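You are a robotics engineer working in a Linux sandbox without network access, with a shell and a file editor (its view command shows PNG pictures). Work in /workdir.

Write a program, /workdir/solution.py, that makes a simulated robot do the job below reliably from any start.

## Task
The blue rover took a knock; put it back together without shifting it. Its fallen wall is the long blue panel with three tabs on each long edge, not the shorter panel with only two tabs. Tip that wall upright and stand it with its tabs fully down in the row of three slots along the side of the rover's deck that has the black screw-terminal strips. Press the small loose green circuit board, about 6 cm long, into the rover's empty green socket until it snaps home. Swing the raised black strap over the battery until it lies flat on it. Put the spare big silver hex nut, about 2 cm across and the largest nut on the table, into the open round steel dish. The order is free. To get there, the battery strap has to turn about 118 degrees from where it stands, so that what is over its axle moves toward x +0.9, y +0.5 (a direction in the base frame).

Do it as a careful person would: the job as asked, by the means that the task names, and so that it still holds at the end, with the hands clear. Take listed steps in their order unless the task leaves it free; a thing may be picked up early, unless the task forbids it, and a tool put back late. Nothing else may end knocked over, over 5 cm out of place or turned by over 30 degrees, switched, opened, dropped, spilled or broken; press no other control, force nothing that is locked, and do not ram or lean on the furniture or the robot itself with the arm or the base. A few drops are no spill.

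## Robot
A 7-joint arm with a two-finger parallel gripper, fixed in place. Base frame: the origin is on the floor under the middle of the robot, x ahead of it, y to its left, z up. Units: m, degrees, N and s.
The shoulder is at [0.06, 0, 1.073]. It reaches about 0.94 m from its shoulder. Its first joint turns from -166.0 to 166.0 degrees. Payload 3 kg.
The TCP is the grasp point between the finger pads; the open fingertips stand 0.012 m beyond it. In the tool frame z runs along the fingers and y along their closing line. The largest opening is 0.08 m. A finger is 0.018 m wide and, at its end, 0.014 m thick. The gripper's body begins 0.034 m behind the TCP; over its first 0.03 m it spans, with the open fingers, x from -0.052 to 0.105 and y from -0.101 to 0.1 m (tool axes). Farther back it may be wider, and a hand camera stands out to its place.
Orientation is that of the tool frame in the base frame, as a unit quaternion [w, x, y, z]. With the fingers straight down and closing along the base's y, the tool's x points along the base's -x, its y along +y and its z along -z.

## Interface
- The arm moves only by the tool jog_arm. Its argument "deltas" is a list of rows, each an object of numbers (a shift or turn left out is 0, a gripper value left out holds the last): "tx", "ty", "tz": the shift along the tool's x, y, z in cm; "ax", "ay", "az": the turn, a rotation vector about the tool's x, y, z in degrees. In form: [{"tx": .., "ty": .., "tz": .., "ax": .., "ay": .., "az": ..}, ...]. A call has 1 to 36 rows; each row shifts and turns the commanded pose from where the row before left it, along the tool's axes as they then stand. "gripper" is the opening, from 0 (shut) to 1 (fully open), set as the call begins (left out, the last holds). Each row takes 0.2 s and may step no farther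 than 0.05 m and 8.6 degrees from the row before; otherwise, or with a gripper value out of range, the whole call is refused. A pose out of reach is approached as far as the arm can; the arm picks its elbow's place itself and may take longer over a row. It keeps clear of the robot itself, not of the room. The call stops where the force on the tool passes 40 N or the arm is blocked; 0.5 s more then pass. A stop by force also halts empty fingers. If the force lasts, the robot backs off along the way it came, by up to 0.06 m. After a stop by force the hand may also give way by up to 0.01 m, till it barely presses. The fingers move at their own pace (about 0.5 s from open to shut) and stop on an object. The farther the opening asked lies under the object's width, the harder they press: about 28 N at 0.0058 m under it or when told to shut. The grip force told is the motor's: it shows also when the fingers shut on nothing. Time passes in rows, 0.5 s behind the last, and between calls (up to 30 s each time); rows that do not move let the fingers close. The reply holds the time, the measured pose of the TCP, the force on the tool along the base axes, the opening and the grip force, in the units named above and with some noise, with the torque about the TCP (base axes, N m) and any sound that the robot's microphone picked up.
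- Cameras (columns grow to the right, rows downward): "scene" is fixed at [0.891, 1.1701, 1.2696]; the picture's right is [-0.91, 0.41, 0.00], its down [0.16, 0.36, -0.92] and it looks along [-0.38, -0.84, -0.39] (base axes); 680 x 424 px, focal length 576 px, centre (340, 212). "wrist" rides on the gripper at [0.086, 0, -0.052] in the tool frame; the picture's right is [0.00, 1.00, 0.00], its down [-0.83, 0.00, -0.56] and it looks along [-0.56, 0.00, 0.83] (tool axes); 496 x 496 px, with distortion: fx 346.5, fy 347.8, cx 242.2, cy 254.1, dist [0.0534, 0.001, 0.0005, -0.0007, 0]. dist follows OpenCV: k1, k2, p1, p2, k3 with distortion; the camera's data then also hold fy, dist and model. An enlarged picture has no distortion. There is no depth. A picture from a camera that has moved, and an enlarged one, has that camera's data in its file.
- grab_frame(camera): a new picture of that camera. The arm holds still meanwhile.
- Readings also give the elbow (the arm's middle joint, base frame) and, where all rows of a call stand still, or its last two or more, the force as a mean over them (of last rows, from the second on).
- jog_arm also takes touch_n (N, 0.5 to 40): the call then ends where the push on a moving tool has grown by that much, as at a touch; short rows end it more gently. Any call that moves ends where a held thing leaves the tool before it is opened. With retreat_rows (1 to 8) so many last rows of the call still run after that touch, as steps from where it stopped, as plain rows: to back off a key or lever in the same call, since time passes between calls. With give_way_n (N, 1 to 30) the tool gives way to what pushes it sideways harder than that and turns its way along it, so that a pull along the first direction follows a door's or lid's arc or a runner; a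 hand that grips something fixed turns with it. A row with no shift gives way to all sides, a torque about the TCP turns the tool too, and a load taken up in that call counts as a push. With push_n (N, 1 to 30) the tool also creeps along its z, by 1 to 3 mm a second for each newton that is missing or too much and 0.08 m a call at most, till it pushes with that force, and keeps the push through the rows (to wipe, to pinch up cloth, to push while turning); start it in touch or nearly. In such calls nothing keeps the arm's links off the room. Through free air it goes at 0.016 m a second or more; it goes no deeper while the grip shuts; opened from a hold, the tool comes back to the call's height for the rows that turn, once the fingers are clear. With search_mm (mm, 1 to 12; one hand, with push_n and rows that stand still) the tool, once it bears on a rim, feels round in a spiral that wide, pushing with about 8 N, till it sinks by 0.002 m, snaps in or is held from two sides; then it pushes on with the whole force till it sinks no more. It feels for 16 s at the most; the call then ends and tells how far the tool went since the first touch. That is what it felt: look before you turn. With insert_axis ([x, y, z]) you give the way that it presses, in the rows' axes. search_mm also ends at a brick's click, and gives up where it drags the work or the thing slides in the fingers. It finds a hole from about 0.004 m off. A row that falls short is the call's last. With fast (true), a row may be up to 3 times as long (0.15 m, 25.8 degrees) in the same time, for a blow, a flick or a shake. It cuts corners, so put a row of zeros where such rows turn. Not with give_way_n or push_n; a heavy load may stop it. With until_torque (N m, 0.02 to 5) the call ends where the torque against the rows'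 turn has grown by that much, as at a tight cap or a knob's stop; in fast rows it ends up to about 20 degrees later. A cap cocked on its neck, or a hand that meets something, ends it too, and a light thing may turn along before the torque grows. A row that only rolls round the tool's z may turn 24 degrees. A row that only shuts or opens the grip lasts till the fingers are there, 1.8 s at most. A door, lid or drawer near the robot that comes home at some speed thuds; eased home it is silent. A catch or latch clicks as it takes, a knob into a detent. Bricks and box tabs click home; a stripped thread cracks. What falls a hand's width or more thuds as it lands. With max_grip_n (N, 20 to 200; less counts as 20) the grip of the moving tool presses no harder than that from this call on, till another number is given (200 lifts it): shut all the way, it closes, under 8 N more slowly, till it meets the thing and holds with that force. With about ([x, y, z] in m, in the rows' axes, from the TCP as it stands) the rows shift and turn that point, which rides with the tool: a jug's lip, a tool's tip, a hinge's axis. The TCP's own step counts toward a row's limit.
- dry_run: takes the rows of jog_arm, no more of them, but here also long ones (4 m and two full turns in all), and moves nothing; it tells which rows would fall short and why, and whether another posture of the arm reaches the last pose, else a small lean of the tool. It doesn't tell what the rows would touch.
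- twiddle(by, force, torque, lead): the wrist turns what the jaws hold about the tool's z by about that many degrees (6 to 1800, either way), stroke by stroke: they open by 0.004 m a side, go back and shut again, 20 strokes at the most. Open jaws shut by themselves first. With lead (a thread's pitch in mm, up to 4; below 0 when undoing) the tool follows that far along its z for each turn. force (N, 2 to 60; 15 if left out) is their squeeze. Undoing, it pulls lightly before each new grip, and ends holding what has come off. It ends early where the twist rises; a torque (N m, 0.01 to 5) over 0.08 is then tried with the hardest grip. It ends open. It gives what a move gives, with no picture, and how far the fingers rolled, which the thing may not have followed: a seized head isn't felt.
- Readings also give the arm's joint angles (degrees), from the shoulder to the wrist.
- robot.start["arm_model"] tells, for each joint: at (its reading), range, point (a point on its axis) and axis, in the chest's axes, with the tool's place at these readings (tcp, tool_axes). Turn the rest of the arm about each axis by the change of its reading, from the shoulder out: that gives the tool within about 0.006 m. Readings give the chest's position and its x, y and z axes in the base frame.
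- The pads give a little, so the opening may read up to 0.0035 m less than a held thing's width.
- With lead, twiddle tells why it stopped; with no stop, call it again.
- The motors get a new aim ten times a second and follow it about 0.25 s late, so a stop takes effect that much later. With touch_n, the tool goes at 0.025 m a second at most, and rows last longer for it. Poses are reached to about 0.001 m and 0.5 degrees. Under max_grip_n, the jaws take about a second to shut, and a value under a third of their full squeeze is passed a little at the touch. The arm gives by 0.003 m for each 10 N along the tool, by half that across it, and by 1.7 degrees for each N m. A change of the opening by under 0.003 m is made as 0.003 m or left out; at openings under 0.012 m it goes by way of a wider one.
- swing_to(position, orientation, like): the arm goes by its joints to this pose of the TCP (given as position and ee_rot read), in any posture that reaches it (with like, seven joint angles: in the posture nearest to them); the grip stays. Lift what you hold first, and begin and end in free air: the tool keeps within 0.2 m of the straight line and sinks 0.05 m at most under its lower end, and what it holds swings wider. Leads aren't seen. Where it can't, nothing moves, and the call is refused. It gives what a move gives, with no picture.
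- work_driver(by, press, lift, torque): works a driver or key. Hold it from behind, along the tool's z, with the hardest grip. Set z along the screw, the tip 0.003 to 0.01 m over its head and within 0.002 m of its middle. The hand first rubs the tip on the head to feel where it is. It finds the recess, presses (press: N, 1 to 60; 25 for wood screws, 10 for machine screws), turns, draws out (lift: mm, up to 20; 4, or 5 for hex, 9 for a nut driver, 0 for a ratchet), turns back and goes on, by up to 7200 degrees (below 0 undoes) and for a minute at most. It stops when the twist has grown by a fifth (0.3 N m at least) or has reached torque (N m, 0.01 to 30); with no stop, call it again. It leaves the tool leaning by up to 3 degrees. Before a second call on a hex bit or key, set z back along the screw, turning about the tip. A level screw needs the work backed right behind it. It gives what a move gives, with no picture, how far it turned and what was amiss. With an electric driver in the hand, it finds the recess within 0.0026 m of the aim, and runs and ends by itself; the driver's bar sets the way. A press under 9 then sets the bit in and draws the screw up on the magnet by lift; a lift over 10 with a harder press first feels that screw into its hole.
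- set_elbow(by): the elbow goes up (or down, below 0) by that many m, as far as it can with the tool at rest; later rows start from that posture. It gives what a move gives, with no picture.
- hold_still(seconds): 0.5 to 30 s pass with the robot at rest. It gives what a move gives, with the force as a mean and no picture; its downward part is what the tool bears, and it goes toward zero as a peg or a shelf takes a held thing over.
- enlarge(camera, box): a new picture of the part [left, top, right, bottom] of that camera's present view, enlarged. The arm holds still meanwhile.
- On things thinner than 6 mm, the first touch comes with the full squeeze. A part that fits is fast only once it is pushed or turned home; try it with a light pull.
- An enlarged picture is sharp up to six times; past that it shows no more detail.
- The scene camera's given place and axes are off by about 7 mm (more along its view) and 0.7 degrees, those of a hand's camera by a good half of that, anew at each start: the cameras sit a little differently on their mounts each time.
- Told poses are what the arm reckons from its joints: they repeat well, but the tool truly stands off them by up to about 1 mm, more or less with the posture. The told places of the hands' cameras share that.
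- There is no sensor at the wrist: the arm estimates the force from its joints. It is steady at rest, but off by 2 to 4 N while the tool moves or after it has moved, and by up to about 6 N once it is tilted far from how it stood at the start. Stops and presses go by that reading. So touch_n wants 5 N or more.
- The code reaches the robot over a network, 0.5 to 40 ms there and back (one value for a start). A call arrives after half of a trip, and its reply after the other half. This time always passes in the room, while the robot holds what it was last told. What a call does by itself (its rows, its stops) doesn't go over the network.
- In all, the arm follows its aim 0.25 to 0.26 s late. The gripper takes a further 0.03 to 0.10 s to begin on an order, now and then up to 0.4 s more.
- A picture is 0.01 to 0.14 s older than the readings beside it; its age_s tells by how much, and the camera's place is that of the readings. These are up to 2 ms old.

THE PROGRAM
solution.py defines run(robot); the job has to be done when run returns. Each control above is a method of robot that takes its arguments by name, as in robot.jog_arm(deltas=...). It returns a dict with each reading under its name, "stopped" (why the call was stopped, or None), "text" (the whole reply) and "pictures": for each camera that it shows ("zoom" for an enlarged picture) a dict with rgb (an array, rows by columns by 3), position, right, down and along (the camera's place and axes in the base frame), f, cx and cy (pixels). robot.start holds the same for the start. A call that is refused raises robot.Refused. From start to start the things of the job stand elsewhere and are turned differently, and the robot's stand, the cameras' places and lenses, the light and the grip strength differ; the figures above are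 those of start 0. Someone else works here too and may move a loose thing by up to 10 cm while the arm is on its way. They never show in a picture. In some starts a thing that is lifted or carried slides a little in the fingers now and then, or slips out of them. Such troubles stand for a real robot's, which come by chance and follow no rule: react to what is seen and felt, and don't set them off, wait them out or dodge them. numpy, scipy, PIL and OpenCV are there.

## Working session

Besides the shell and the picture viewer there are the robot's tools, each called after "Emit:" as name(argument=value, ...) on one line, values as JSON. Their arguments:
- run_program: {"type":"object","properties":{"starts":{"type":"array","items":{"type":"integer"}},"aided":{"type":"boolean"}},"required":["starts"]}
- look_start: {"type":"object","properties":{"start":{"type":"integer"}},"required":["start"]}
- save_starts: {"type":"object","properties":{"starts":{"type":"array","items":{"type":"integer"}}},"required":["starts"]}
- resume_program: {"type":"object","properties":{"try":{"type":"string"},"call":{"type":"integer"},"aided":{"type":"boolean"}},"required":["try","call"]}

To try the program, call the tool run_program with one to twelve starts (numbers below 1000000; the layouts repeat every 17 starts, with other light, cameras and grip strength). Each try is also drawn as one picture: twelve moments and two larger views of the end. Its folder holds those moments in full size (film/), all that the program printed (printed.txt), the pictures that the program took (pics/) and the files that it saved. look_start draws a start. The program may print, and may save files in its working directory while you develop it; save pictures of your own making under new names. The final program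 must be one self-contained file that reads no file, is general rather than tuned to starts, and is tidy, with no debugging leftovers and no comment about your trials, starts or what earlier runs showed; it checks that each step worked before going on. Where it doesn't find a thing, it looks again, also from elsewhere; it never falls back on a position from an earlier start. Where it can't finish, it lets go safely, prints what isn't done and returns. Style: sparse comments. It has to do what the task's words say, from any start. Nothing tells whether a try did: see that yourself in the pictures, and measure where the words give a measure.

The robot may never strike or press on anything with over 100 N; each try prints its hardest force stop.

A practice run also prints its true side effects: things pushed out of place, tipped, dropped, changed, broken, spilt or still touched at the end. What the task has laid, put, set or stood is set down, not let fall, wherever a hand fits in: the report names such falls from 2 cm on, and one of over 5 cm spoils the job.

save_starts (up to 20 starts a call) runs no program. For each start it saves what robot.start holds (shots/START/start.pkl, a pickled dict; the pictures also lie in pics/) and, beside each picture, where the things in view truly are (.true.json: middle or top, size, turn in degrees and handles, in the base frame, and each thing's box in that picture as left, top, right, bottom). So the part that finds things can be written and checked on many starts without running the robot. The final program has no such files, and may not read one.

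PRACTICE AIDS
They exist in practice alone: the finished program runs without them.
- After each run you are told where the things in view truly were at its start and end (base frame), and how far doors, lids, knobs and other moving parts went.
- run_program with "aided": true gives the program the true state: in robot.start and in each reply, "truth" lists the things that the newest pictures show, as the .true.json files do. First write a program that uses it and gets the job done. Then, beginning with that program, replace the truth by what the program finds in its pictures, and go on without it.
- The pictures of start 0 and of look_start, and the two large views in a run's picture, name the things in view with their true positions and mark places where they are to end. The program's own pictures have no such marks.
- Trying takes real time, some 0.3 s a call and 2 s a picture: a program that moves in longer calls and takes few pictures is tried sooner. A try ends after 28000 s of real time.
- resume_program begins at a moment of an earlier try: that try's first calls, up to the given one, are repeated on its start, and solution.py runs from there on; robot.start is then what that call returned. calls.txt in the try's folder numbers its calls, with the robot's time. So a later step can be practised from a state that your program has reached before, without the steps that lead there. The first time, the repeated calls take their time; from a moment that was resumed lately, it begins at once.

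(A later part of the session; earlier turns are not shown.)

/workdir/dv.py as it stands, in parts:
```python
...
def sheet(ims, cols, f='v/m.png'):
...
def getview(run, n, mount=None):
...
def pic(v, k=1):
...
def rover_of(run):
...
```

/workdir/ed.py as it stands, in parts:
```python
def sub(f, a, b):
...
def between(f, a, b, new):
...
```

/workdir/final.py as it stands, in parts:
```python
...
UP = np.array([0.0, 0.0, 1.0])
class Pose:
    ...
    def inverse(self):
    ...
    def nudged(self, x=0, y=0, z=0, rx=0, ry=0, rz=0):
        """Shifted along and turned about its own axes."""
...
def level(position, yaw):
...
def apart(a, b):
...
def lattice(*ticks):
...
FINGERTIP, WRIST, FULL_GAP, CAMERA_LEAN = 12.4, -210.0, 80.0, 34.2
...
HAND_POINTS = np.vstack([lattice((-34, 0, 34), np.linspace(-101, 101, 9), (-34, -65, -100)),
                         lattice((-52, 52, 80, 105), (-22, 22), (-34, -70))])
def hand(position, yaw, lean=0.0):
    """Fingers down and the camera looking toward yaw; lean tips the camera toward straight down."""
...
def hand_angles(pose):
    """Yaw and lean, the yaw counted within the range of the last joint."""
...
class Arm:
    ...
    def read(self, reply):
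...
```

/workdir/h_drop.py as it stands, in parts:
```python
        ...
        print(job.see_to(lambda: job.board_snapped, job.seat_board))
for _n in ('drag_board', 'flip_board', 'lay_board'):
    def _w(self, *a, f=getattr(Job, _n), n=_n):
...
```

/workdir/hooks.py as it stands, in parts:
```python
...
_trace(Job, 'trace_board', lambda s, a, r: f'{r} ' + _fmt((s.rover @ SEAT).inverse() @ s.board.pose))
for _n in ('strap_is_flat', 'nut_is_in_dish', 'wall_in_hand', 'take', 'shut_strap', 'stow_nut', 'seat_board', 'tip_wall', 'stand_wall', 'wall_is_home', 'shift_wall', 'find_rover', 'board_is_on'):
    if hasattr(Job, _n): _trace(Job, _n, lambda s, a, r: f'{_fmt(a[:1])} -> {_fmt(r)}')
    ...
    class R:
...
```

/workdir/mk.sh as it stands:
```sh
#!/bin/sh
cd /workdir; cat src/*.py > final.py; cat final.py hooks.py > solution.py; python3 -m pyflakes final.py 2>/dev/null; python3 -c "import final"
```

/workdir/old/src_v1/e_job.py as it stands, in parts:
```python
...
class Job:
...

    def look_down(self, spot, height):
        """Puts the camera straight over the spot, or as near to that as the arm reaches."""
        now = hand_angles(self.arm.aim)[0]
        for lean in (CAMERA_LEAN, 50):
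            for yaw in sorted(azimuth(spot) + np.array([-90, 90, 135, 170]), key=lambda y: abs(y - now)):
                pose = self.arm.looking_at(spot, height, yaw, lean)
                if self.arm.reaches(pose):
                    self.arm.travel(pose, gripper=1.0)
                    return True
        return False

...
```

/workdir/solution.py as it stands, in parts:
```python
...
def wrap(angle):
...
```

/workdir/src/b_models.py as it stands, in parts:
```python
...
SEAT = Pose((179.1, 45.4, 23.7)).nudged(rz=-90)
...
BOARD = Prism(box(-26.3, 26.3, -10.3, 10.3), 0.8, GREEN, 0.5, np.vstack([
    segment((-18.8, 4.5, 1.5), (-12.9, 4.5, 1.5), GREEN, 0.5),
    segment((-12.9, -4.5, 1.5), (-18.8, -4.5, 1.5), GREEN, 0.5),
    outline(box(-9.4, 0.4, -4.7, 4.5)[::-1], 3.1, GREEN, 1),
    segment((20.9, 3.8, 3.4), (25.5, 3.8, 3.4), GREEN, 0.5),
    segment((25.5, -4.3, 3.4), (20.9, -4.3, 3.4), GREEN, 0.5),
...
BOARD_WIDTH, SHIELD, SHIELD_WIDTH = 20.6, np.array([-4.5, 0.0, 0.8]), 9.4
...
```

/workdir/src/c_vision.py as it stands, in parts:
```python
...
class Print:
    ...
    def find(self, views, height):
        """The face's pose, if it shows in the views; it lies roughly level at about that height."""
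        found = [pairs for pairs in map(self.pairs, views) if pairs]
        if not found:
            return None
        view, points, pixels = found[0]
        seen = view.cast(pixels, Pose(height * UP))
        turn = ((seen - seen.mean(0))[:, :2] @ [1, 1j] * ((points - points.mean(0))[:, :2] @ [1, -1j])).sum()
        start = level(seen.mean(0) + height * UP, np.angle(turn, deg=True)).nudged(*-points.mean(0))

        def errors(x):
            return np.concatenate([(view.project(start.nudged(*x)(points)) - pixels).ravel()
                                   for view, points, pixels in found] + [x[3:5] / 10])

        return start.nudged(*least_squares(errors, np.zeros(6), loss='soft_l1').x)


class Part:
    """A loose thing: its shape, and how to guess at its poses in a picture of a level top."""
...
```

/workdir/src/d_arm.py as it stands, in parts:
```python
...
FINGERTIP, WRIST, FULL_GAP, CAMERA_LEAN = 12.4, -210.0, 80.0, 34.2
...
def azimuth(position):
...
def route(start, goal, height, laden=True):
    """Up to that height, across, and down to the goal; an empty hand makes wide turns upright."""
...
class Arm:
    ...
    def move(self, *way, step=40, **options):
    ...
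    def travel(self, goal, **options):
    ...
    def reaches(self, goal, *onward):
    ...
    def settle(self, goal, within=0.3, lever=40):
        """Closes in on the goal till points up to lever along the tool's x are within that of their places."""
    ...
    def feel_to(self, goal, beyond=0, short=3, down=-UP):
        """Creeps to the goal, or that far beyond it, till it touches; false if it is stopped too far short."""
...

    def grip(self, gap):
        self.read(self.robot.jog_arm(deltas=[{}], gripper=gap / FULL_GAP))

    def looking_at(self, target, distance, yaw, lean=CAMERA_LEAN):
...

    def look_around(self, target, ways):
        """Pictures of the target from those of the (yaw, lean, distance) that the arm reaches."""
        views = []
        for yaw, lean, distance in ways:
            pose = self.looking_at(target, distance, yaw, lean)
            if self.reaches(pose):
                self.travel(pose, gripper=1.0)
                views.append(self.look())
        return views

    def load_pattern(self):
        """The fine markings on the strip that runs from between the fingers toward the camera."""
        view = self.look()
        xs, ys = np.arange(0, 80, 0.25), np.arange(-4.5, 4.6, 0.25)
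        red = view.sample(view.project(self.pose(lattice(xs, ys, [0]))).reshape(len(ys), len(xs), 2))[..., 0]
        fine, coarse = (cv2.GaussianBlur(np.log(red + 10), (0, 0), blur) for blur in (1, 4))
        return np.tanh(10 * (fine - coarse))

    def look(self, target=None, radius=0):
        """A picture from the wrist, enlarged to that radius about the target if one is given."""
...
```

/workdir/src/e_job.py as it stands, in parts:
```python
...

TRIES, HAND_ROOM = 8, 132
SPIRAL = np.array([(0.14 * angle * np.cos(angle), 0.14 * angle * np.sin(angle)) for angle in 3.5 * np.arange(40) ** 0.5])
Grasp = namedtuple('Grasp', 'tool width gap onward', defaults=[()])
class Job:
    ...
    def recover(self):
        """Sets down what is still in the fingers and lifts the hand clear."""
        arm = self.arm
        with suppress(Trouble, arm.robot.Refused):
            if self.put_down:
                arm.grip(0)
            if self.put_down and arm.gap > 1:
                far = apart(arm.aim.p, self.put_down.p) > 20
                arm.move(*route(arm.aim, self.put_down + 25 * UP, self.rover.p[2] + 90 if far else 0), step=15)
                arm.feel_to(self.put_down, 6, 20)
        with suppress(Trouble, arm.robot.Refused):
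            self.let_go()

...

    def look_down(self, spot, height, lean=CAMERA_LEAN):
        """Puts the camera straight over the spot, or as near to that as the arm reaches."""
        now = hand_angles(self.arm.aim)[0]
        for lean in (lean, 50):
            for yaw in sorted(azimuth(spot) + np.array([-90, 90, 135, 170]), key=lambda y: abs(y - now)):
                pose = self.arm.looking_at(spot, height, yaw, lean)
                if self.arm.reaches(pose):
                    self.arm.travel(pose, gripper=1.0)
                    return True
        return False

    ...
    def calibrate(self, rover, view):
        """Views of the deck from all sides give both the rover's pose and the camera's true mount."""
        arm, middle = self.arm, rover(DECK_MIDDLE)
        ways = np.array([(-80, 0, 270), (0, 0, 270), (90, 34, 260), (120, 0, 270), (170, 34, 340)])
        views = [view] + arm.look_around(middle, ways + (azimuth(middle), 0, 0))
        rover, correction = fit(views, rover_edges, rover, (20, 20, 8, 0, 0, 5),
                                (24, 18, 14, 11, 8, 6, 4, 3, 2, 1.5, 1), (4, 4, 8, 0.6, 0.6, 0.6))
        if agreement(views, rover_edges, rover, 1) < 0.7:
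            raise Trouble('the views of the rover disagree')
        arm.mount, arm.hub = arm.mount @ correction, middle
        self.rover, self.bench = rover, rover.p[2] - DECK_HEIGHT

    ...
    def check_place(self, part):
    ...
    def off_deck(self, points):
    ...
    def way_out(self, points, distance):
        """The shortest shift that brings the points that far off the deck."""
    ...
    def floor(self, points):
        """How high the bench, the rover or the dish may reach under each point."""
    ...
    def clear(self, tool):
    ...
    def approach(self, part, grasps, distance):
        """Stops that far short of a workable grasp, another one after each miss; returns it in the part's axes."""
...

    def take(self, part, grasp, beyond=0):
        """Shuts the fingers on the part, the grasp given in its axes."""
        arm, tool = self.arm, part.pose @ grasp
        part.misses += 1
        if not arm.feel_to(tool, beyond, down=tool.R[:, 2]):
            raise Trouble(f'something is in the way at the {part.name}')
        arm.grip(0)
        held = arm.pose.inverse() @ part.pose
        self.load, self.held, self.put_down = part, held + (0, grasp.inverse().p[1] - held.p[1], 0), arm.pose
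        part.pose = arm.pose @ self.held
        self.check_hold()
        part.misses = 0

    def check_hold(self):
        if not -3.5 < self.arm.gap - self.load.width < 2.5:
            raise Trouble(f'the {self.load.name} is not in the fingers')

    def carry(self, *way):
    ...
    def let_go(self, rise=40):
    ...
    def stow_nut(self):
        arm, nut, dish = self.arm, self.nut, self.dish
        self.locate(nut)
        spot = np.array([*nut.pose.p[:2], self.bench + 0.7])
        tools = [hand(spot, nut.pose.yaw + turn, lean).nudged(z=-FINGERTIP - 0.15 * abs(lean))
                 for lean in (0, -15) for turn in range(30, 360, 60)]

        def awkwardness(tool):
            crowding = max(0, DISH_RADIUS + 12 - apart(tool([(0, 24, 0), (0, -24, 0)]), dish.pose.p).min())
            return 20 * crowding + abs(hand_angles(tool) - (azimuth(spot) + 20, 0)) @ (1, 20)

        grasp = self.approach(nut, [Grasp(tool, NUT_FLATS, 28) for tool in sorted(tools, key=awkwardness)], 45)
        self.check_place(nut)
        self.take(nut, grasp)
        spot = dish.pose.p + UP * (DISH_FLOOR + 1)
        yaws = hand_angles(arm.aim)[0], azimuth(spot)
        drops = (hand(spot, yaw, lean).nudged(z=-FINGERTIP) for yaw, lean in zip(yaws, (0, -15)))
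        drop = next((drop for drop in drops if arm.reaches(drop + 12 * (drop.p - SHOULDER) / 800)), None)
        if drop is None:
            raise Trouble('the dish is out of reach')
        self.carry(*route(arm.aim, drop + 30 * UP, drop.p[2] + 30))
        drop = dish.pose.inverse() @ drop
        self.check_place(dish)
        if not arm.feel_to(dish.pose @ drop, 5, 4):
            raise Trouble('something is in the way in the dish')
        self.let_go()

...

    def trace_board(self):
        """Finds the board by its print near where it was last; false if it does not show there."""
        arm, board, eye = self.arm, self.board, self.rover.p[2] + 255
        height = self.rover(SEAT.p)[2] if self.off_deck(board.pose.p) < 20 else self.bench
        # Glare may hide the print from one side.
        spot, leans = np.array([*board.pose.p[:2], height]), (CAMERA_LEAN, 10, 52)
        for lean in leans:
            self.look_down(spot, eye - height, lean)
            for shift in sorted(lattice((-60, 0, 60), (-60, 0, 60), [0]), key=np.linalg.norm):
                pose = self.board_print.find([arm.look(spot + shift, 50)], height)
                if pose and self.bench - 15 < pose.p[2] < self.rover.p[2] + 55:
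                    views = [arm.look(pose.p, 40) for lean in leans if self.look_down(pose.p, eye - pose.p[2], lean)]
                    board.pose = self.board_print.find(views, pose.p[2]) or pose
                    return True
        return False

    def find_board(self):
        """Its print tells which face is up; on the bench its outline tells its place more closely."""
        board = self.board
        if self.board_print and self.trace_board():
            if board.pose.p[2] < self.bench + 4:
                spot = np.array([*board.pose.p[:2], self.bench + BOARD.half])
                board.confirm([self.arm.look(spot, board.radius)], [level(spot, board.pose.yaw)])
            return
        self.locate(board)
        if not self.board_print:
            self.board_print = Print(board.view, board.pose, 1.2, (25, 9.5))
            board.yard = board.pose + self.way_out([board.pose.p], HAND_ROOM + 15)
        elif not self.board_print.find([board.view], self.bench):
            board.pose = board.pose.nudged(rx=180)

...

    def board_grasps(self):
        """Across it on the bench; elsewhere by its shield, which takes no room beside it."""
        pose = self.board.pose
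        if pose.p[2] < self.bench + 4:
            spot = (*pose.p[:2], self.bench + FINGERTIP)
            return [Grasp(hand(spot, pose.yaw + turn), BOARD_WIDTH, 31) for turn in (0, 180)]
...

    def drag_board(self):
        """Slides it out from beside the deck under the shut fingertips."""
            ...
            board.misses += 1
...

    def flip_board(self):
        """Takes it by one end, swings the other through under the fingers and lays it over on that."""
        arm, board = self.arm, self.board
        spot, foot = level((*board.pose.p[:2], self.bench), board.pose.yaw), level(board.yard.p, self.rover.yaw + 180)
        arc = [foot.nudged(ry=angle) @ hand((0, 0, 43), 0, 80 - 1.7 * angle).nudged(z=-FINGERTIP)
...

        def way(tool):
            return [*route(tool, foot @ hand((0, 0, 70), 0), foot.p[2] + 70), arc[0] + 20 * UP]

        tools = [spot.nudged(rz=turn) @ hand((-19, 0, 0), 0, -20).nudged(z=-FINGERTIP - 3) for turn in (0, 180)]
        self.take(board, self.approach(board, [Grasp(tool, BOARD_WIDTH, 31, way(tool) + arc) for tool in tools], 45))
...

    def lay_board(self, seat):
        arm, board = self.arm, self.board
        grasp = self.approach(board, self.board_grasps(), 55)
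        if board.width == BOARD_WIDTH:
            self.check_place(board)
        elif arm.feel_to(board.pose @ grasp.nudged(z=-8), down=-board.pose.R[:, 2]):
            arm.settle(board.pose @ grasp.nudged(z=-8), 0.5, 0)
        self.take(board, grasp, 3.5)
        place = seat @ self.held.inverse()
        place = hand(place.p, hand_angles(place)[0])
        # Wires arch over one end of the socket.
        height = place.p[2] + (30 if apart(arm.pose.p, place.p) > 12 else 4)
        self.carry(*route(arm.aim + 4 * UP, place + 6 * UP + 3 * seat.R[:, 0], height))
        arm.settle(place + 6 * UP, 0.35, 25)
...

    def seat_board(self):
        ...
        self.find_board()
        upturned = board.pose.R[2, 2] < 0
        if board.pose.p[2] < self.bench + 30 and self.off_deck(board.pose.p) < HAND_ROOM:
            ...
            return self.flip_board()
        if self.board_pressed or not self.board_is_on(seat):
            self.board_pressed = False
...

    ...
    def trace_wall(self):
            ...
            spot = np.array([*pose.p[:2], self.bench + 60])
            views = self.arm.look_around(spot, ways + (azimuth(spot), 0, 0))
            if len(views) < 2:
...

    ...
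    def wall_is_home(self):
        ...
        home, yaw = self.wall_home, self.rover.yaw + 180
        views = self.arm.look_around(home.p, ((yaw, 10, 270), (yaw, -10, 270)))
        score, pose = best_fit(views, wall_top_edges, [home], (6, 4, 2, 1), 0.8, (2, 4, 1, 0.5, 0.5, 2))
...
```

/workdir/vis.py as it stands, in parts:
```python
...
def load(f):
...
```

View /workdir/v/m.png

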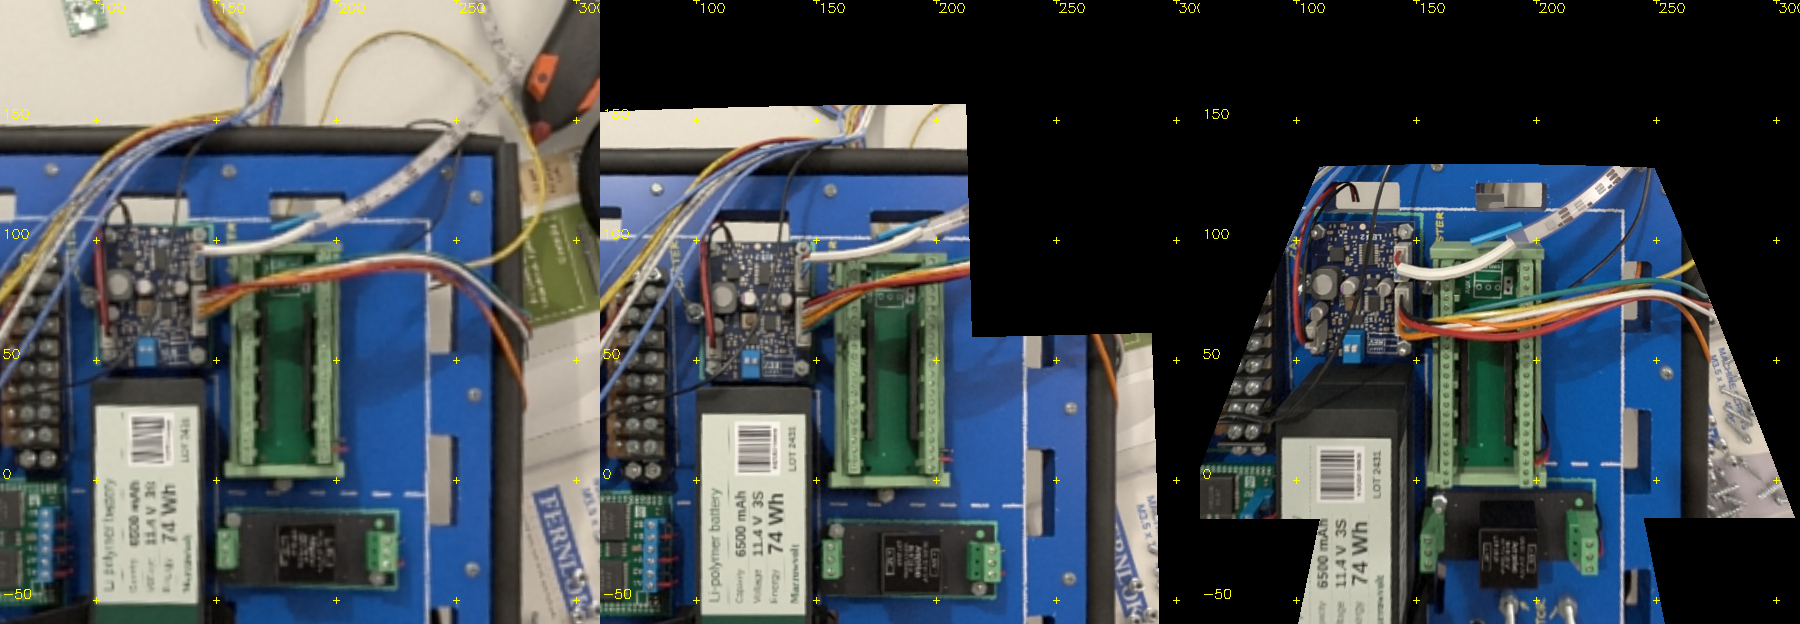

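```bash
cd /workdir && for s in 0 2 3 5 6 7; do echo "== $s"; head -4 runs/038_start$s/printed.txt | cut -c1-150; grep -n "trace_board" runs/038_start$s/trace.txt | head -2 | cut -c1-120; done; ls runs/038_start0/film runs/038_start0/pics | head -30
```

```text
== 0
T: the nut is not in the fingers [ 74. 340. -73.]
lay_board [ 76.  258.1 -84.2] z [0. 0. 1.]
T: forced drop of board at 98 [155.  91.  65.]
 board True [145.2 112.5  14.2] z [0.53 0.06 0.85] true (array([146.1, 112.3,  15.6]), 51, 31)
72:v35 trace_board True <[-67.11 -33.92  -9.54] z[-0.06  0.53  0.85] yaw-38.93>
78:v41 trace_board True <[-67.17 -33.92  -9.89] z[-0.06  0.53  0.84] yaw-38.68>
== 2
lay_board [ 79.4 258.7 -84.2] z [0. 0. 1.]
T: forced drop of board at 74 [169.  68.  64.]
 board True [152.9 107.1  17.2] z [-0.09  0.61  0.78] true (array([152.7, 108.2,  18.8]), 92, 38)
lay_board [152.9 107.1  17.2] z [-0.09  0.61  0.78]
54:v41 trace_board True <[-61.73 -26.25  -6.52] z[-0.61 -0.09  0.78] yaw2.13>
63:v51 trace_board True <[-63.49 -27.69  -6.25] z[-0.54 -0.11  0.83] yaw0.23>
== 3
lay_board [ 83.  258.9 -84.2] z [0. 0. 1.]
T: forced drop of board at 104 [154.  97.  66.]
 board False [153.8  96.7  53.6] z [0. 0. 1.] true (array([152. , 120.7,  12.5]), 24, 155)
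T: the board was not found [ 186. -319.  210.]
51:v52 trace_board False <[-51.32 -25.34  29.91] z[-0.  0.  1.] yaw4.55>
66:v94 trace_board False <[-51.32 -25.34  29.91] z[-0.  0.  1.] yaw4.55>
== 5
lay_board [ 76.2 258.9 -84.2] z [0. 0. 1.]
T: forced drop of board at 72 [167.  65.  65.]
 board True [136.8 108.3   9.8] z [-0.21  0.42  0.88] true (array([135.8, 107.3,  12.2]), 51, 27)
lay_board [136.8 108.3   9.8] z [-0.21  0.42  0.88]
54:v32 trace_board True <[-62.86 -42.28 -13.89] z[-0.42 -0.21  0.88] yaw-40.04>
63:v38 trace_board True <[-63.62 -41.98 -17.23] z[-0.2   0.04  0.98] yaw-41.32>
== 6
lay_board [ 79.8 259.  -84.2] z [0. 0. 1.]
T: forced drop of board at 60 [174.  53.  65.]
 board False [173.9  54.4  53.7] z [ 0. -0.  1.] true (array([149.2,  52.9,  22.1]), 100, 61)
T: the board was not found [ 186. -320.  214.]
51:v52 trace_board False <[-9.02 -5.19 30.01] z[0. 0. 1.] yaw1.55>
66:v94 trace_board False <[-9.02 -5.19 30.01] z[0. 0. 1.] yaw1.55>
== 7
lay_board [ 75.9 258.2 -84.2] z [0. 0. 1.]
T: forced drop of board at 92 [159.  86.  65.]
 board False [159.3  85.1  53. ] z [0. 0. 1.] true (array([141.9, 104.3,  18.5]), 72, 54)
T: the board was not found [ 265. -304.  210.]
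50:v52 trace_board False <[-39.74 -19.8   29.3 ] z[-0.  0.  1.] yaw3.35>
64:v94 trace_board False <[-39.74 -19.8   29.3 ] z[-0.  0.  1.] yaw3.35>
runs/038_start0/film:
00_0s.png
01_13s.png
02_27s.png
03_48s.png
04_65s.png
05_83s.png
06_111s.png
07_130s.png
08_163s.png
09_192s.png
10_215s.png
11_248s.png

runs/038_start0/pics:
000_scene.json
000_scene.png
000_wrist.json
000_wrist.png
001_scene.json
001_scene.png
007_wrist.json
007_wrist.png
011_wrist.json
011_wrist.png
016_wrist.json
016_wrist.png
021_wrist.json
021_wrist.png
025_wrist.json
```

```bash
cd /workdir && python3 -c "
from dv import *
ims=[]
for s,n in ((0,35),(2,41),(3,26),(5,32),(6,26),(7,26)):
    v=getview((38,s),n); ims.append(cv2.resize(pic(v),(420,420),interpolation=cv2.INTER_AREA))
sheet(ims,3)
"
```

```text
(no output)
```

View /workdir/v/m.png

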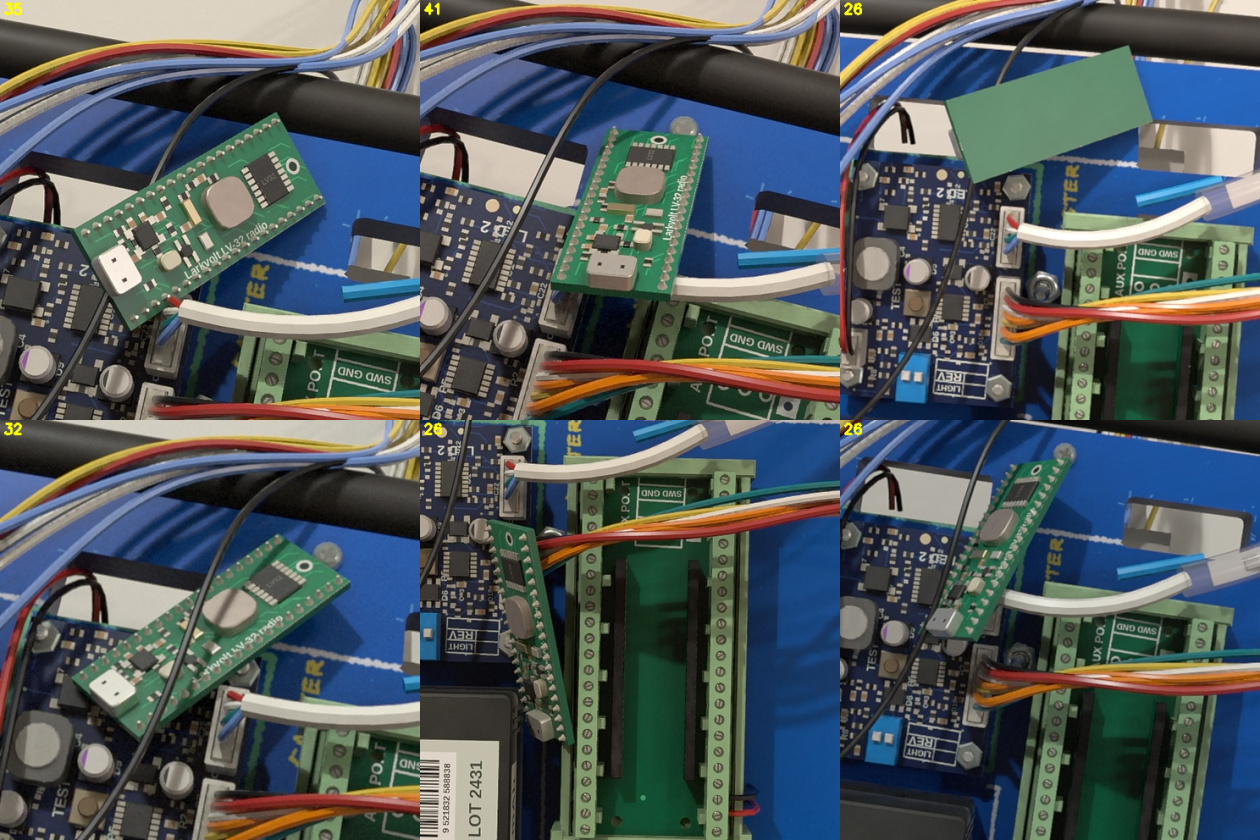

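```bash
cd /workdir && cat > t.py <<'E'
from dv import *
class J(Job):
    def __init__(s):
        s.rover=rover_of((38,4)); s.bench=s.rover.p[2]-85
        s.dish=Part('d',0,0,0,0,0,0)
j=J()
import re
t=open('runs/038_start4/trace.txt').read()
d=re.findall(r'locate dish <\[(.*?)\].*rel (.*)',t)[-1]; print(d)
j.dish.pose=Pose([float(x) for x in d[0].split()])
yard=j.rover((79.8,288.6,-84.2))
spot=level((448.57,528.61,j.bench),145.56); foot=level(yard,j.rover.yaw+180)
arc=[foot.nudged(ry=a) @ hand((0,0,43),0,80-1.7*a).nudged(z=-FINGERTIP) for a in range(6,80,8)]
tools=[spot.nudged(rz=turn) @ hand((-19,0,0),0,-20).nudged(z=-FINGERTIP-3) for turn in (0,180)]
for t in tools+arc:
    b=t(HAND_POINTS); m=b[:,2]-j.floor(b); i=m.argmin(); print(j.clear(t), m.min().round(1), HAND_POINTS[i], j.rover.inverse()(b[i]), hand_angles(t).round(), j.rover.inverse()(t.p))
E
python3 t.py; grep -c unreachable runs/038_start4/trace.txt; grep -A3 "locate board" runs/038_start4/trace.txt | cut -c1-300| sed -n 5,12p
```

```text
('324.32 621.62 739.55', '[ 49.85 447.72 -85.  ]')
False -72.7 [105.  22. -70.] [152.5  162.32 -40.66] [146. -20.] [120.28 282.65 -70.53]
False -17.5 [105. -22. -34.] [ 32.84 417.06 -74.49] [-34. -20.] [ 99.65 326.58 -70.53]
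False -6.0 [ -34. -101.  -34.] [ 21.98 389.6  -63.01] [210.  76.] [ 63.28 288.6  -38.39]
True 6.3 [-52. -22. -34.] [  8.13 310.6  -75.69] [210.  70.] [ 57.73 288.6  -38.28]
True 10.6 [-52. -22. -34.] [ -0.53 310.6  -71.4 ] [210.  65.] [ 52.49 288.6  -39.01]
True 14.4 [-52. -22. -34.] [ -8.25 310.6  -67.64] [210.  59.] [ 47.67 288.6  -40.57]
True 17.6 [-52. -22. -34.] [-14.93 310.6  -64.4 ] [210.  53.] [ 43.37 288.6  -42.92]
True 20.3 [-52. -22. -34.] [-20.43 310.6  -61.68] [210.  48.] [ 39.68 288.6  -46.  ]
True 22.5 [-52. -22. -34.] [-24.68 310.6  -59.48] [210.  42.] [ 36.68 288.6  -49.74]
True 24.2 [-52. -22. -34.] [-27.58 310.6  -57.77] [210.  37.] [ 34.44 288.6  -54.06]
True 25.5 [-52. -22. -34.] [-29.08 310.6  -56.5 ] [210.  31.] [ 33.01 288.6  -58.86]
True 26.4 [-52. -22. -34.] [-29.14 310.6  -55.65] [210.  25.] [ 32.42 288.6  -64.06]
5
--
v55 locate board <[447.72 528.98 740.35] z[0. 0. 1.] yaw145.54> rel [109.4  305.37 -84.2 ]
seat_board() RAISED Trouble('there is no way to the board')
v55 grip (80.00) at [ 561.1  371.2 1047.7] j24,4 F[-1.2  1.9 -2.1] gap 79.5 
   fit rover v56 0.88 <[508.37 210.46 824.46] z[0. 0. 1.] yaw30.43>
--
v92 locate board <[448.57 528.61 740.35] z[0. 0. 1.] yaw145.56> rel [109.95 304.62 -84.2 ]
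seat_board() RAISED Trouble('there is no way to the board')
```

```bash
cd /workdir && cat ed.py && cp -r src old/src_v5 && cat > t.py <<'E'
from ed import *
between('d', "    def look_around(self", "    def load_pattern", '''    def look_around(self, target, ways, radius=np.inf):
        """Yields pictures of the target from those of the (yaw, lean, distance) that the arm reaches."""
        for yaw, lean, distance in ways:
            pose = self.looking_at(target, distance, yaw, lean)
            if self.reaches(pose):
                self.travel(pose, gripper=1.0)
                yield self.look(target, radius)

''')
sub('d', '''    def grip(self, gap):
        self.read(self.robot.jog_arm(deltas=[{}], gripper=gap / FULL_GAP))
''', '''    def grip(self, gap, **options):
        self.read(self.robot.jog_arm(deltas=[{}], gripper=gap / FULL_GAP, **options))
        if options or self.stopped:
            self.aim = self.pose
''')
sub('e', "views = [view] + arm.look_around(middle, ways + (azimuth(middle), 0, 0))", "views = [view, *arm.look_around(middle, ways + (azimuth(middle), 0, 0))]")
sub('e', "views = self.arm.look_around(spot, ways + (azimuth(spot), 0, 0))", "views = list(self.arm.look_around(spot, ways + (azimuth(spot), 0, 0)))")
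sub('e', "views = self.arm.look_around(home.p, ((yaw, 10, 270), (yaw, -10, 270)))", "views = list(self.arm.look_around(home.p, ((yaw, 10, 270), (yaw, -10, 270))))")
sub('c', "found = [pairs for pairs in map(self.pairs, views) if pairs]", "found = list(islice(filter(None, map(self.pairs, views)), 3))")
sub('e', '''    def look_down(self, spot, height, lean=CAMERA_LEAN):''', '''    def look_down(self, spot, height):''')
sub('e', "for lean in (lean, 50):", "for lean in (CAMERA_LEAN, 50):")
sub('e', "def take(self, part, grasp, beyond=0):", "def take(self, part, grasp, beyond=0, **options):")
sub('e', '''        arm.grip(0)
        held = arm''', '''        arm.grip(0, **options)
        held = arm''')
sub('e', "if not -3.5 < self.arm.gap - self.load.width < 2.5:", "if not np.min(self.load.width) - 3.5 < self.arm.gap < np.max(self.load.width) + 2.5:")
sub('e', "self.bench + 0.7])", "self.bench + 1.7])")
between('e', "    def trace_board(self)", "    def find_board", '''    def trace_board(self):
        """Finds the board by its print near where it was last; false if it does not show there."""
        arm, board = self.arm, self.board
        height = self.rover(SEAT.p)[2] if self.off_deck(board.pose.p) < 20 else self.bench
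        spot = np.array([*board.pose.p[:2], height])
        # Glare or a steep tilt may hide the print from some sides.
        ways = [(azimuth(spot) + yaw, lean, self.rover.p[2] + 265 - height)
                for yaw, lean in ((-90, 34), (-90, 8), (-90, 52), (0, 0), (90, 34), (90, 0), (150, 10))]
        for _ in arm.look_around(spot, ways):
            for shift in sorted(lattice((-60, 0, 60), (-60, 0, 60), [0]), key=np.linalg.norm):
                pose = self.board_print.find([arm.look(spot + shift, 50)], height)
                if pose and self.bench - 15 < pose.p[2] < self.rover.p[2] + 55:
                    board.pose = self.board_print.find(arm.look_around(pose.p, ways, 40), pose.p[2]) or pose
                    return True
        return False

''')
sub('e', "board.yard = board.pose + self.way_out([board.pose.p], HAND_ROOM + 15)", "board.yard = level(board.pose.p + self.way_out([board.pose.p], HAND_ROOM), self.rover.yaw)")
sub('e', "TRIES, HAND_ROOM = 8, 132", "TRIES, HAND_ROOM = 8, 147")
between('e', "    def board_grasps(self)", "    def drag_board", '''    def grasps_across_board(self, width, xs=(0,)):
        pose = self.board.pose
        return [Grasp(hand(pose((x, 0, 0)) + UP * (FINGERTIP - BOARD.half), pose.yaw + turn), width, 31)
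                for turn in (0, 180) for x in xs]

    def fetch_board(self):
        """Takes it wherever the fingers fit beside it, however it leans, and lays it in its yard."""
        arm, board = self.arm, self.board
        xs = np.array([0, 12, 21, -12]) * np.copysign(1, board.pose.R[2, 0])
        grasp = self.approach(board, self.grasps_across_board((4, BOARD_WIDTH), xs), 45)
        self.take(board, grasp, 3 + abs(board.pose.R[2, 1]) * BOARD_WIDTH / 2, give_way_n=5)
        hang = max(FINGERTIP, arm.pose.p[2] - board.pose(BOARD.points)[:, 2].min())
        place = hand(board.yard.p + hang * UP, board.yard.yaw)
        arm.move(arm.aim + 15 * UP, step=3, touch_n=8)
        self.put_down = place
        self.carry(*route(arm.aim, place + 15 * UP, self.floor(board.pose(BOARD.points)).max() + hang + 18))
        arm.feel_to(place, 8, 15)
        self.let_go()

''')
between('e', "        spot, foot = level(", "        def way(tool)", '''        spot, foot = level((*board.pose.p[:2], self.bench), board.pose.yaw), board.yard.nudged(rz=180)
        arc = [foot.nudged(ry=angle) @ hand((0, 0, 43), 0, 82 - 1.7 * angle).nudged(z=-FINGERTIP)
               for angle in range(6, 80, 8)]

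''')
sub('e', "hand((-19, 0, 0), 0, -20).nudged(z=-FINGERTIP - 3)", "hand((-19, 0, 0), 0, -16).nudged(z=-FINGERTIP - 2.4)")
between('e', "    def lay_board(self, seat)", "        place = seat @", '''    def lay_board(self, seat):
        """On the socket it is taken by its shield, which needs no room beside it."""
        arm, board = self.arm, self.board
        if board.pose.p[2] < self.bench + 4:
            grasp = self.approach(board, self.grasps_across_board(BOARD_WIDTH), 55)
            self.check_place(board)
        else:
            tools = [board.pose @ hand(SHIELD + FINGERTIP * UP, turn) for turn in (0, 180)]
            grasp = self.approach(board, [Grasp(tool, SHIELD_WIDTH, 16) for tool in tools], 55)
            if arm.feel_to(board.pose @ grasp.nudged(z=-8), down=-board.pose.R[:, 2]):
                arm.settle(board.pose @ grasp.nudged(z=-8), 0.5, 0)
        self.take(board, grasp, 3.5)
''')
between('e', "        upturned = board.pose.R[2, 2] < 0", "        if self.board_pressed or not", '''        pose, tools = board.pose, [grasp.tool for grasp in self.grasps_across_board(BOARD_WIDTH)]
        if pose.p[2] < self.bench + 30 and not any(self.clear(tool) and arm.reaches(tool) for tool in tools):
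            return self.drag_board()
        if pose.R[2, 2] < 0:
            in_yard = apart(pose.p, board.yard.p) < 30 and abs(pose.R[:, 0] @ board.yard.R[:, 0]) > 0.9
            return self.flip_board() if in_yard else self.fetch_board()
        if pose.p[2] > self.bench + 4 and (apart(pose.p, seat.p) > 20 or pose.tilt > 20 or board.misses > 1):
            return self.fetch_board()
''')
sub('hooks.py', "for _n in ('strap_is_flat'", "for _n in ('fetch_board', 'strap_is_flat'")
sub('h_drop.py', "for _n in ('drag_board', 'flip_board', 'lay_board'):", "for _n in ('drag_board', 'flip_board', 'lay_board', 'fetch_board'):")
E
python3 t.py && ./mk.sh && sed -n '/def look(self/,$p' src/d_arm.py
```

```text
def sub(f, a, b):
    f = f if '.' in f else {'a': 'src/a_geom.py', 'b': 'src/b_models.py', 'c': 'src/c_vision.py', 'd': 'src/d_arm.py', 'e': 'src/e_job.py'}[f]
    s = open(f).read(); assert s.count(a) == 1, (s.count(a), a); open(f, 'w').write(s.replace(a, b))
def between(f, a, b, new):
    f = f if '.' in f else {'a': 'src/a_geom.py', 'b': 'src/b_models.py', 'c': 'src/c_vision.py', 'd': 'src/d_arm.py', 'e': 'src/e_job.py'}[f]
    s = open(f).read(); i = s.index(a); j = s.index(b, i) if b else len(s); open(f, 'w').write(s[:i] + new + s[j:])
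    def look(self, target=None, radius=0):
        """A picture from the wrist, enlarged to that radius about the target if one is given."""
        self.rest()
        camera = self.pose @ self.mount
        whole = View(self.lens, camera)
        half = np.inf if target is None else max(42, radius * whole.pixels_per_mm(target))
        if half > 220:
            return View(self.robot.grab_frame(camera='wrist')['pictures']['wrist'], camera, self.gap)
        middle = whole.project([target])[0].clip(half, whole.size - half)
        corners = [int(c) for c in (*middle - half, *middle + half)]
        return View(self.robot.enlarge(camera='wrist', box=corners)['pictures']['zoom'], camera, self.gap)
```

```bash
cd /workdir && cat > t.py <<'E'
from ed import *
between('e', "    def flip_board(self)", "    def lay_board", '''    def flip_board(self):
        """Takes it by one end, swings the other through under the fingers and lays it over on that."""
        arm, board = self.arm, self.board
        spot = level((*board.pose.p[:2], self.bench), board.yard.yaw + wrap(2 * (board.pose.yaw - board.yard.yaw)) / 2)
        tool, foot = spot @ hand((-19, 0, 0), 0, -16).nudged(z=-FINGERTIP - 2.4), board.yard.nudged(rz=180)
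        arc = [foot.nudged(ry=angle) @ hand((0, 0, 43), 0, 82 - 1.7 * angle).nudged(z=-FINGERTIP)
               for angle in range(6, 80, 8)]
        way = [*route(tool, foot @ hand((0, 0, 70), 0), foot.p[2] + 70), arc[0] + 20 * UP]
        self.take(board, self.approach(board, [Grasp(tool, BOARD_WIDTH, 31, way + arc)], 45))
        self.put_down = None
        self.carry(*way)
        arm.move(*arc, step=4)
        self.let_go()

''')
E
python3 t.py && ./mk.sh && cat h_drop.py >> solution.py; echo "MODE='board'; TRIES=7" >> solution.py
```

```text
(no output)
```

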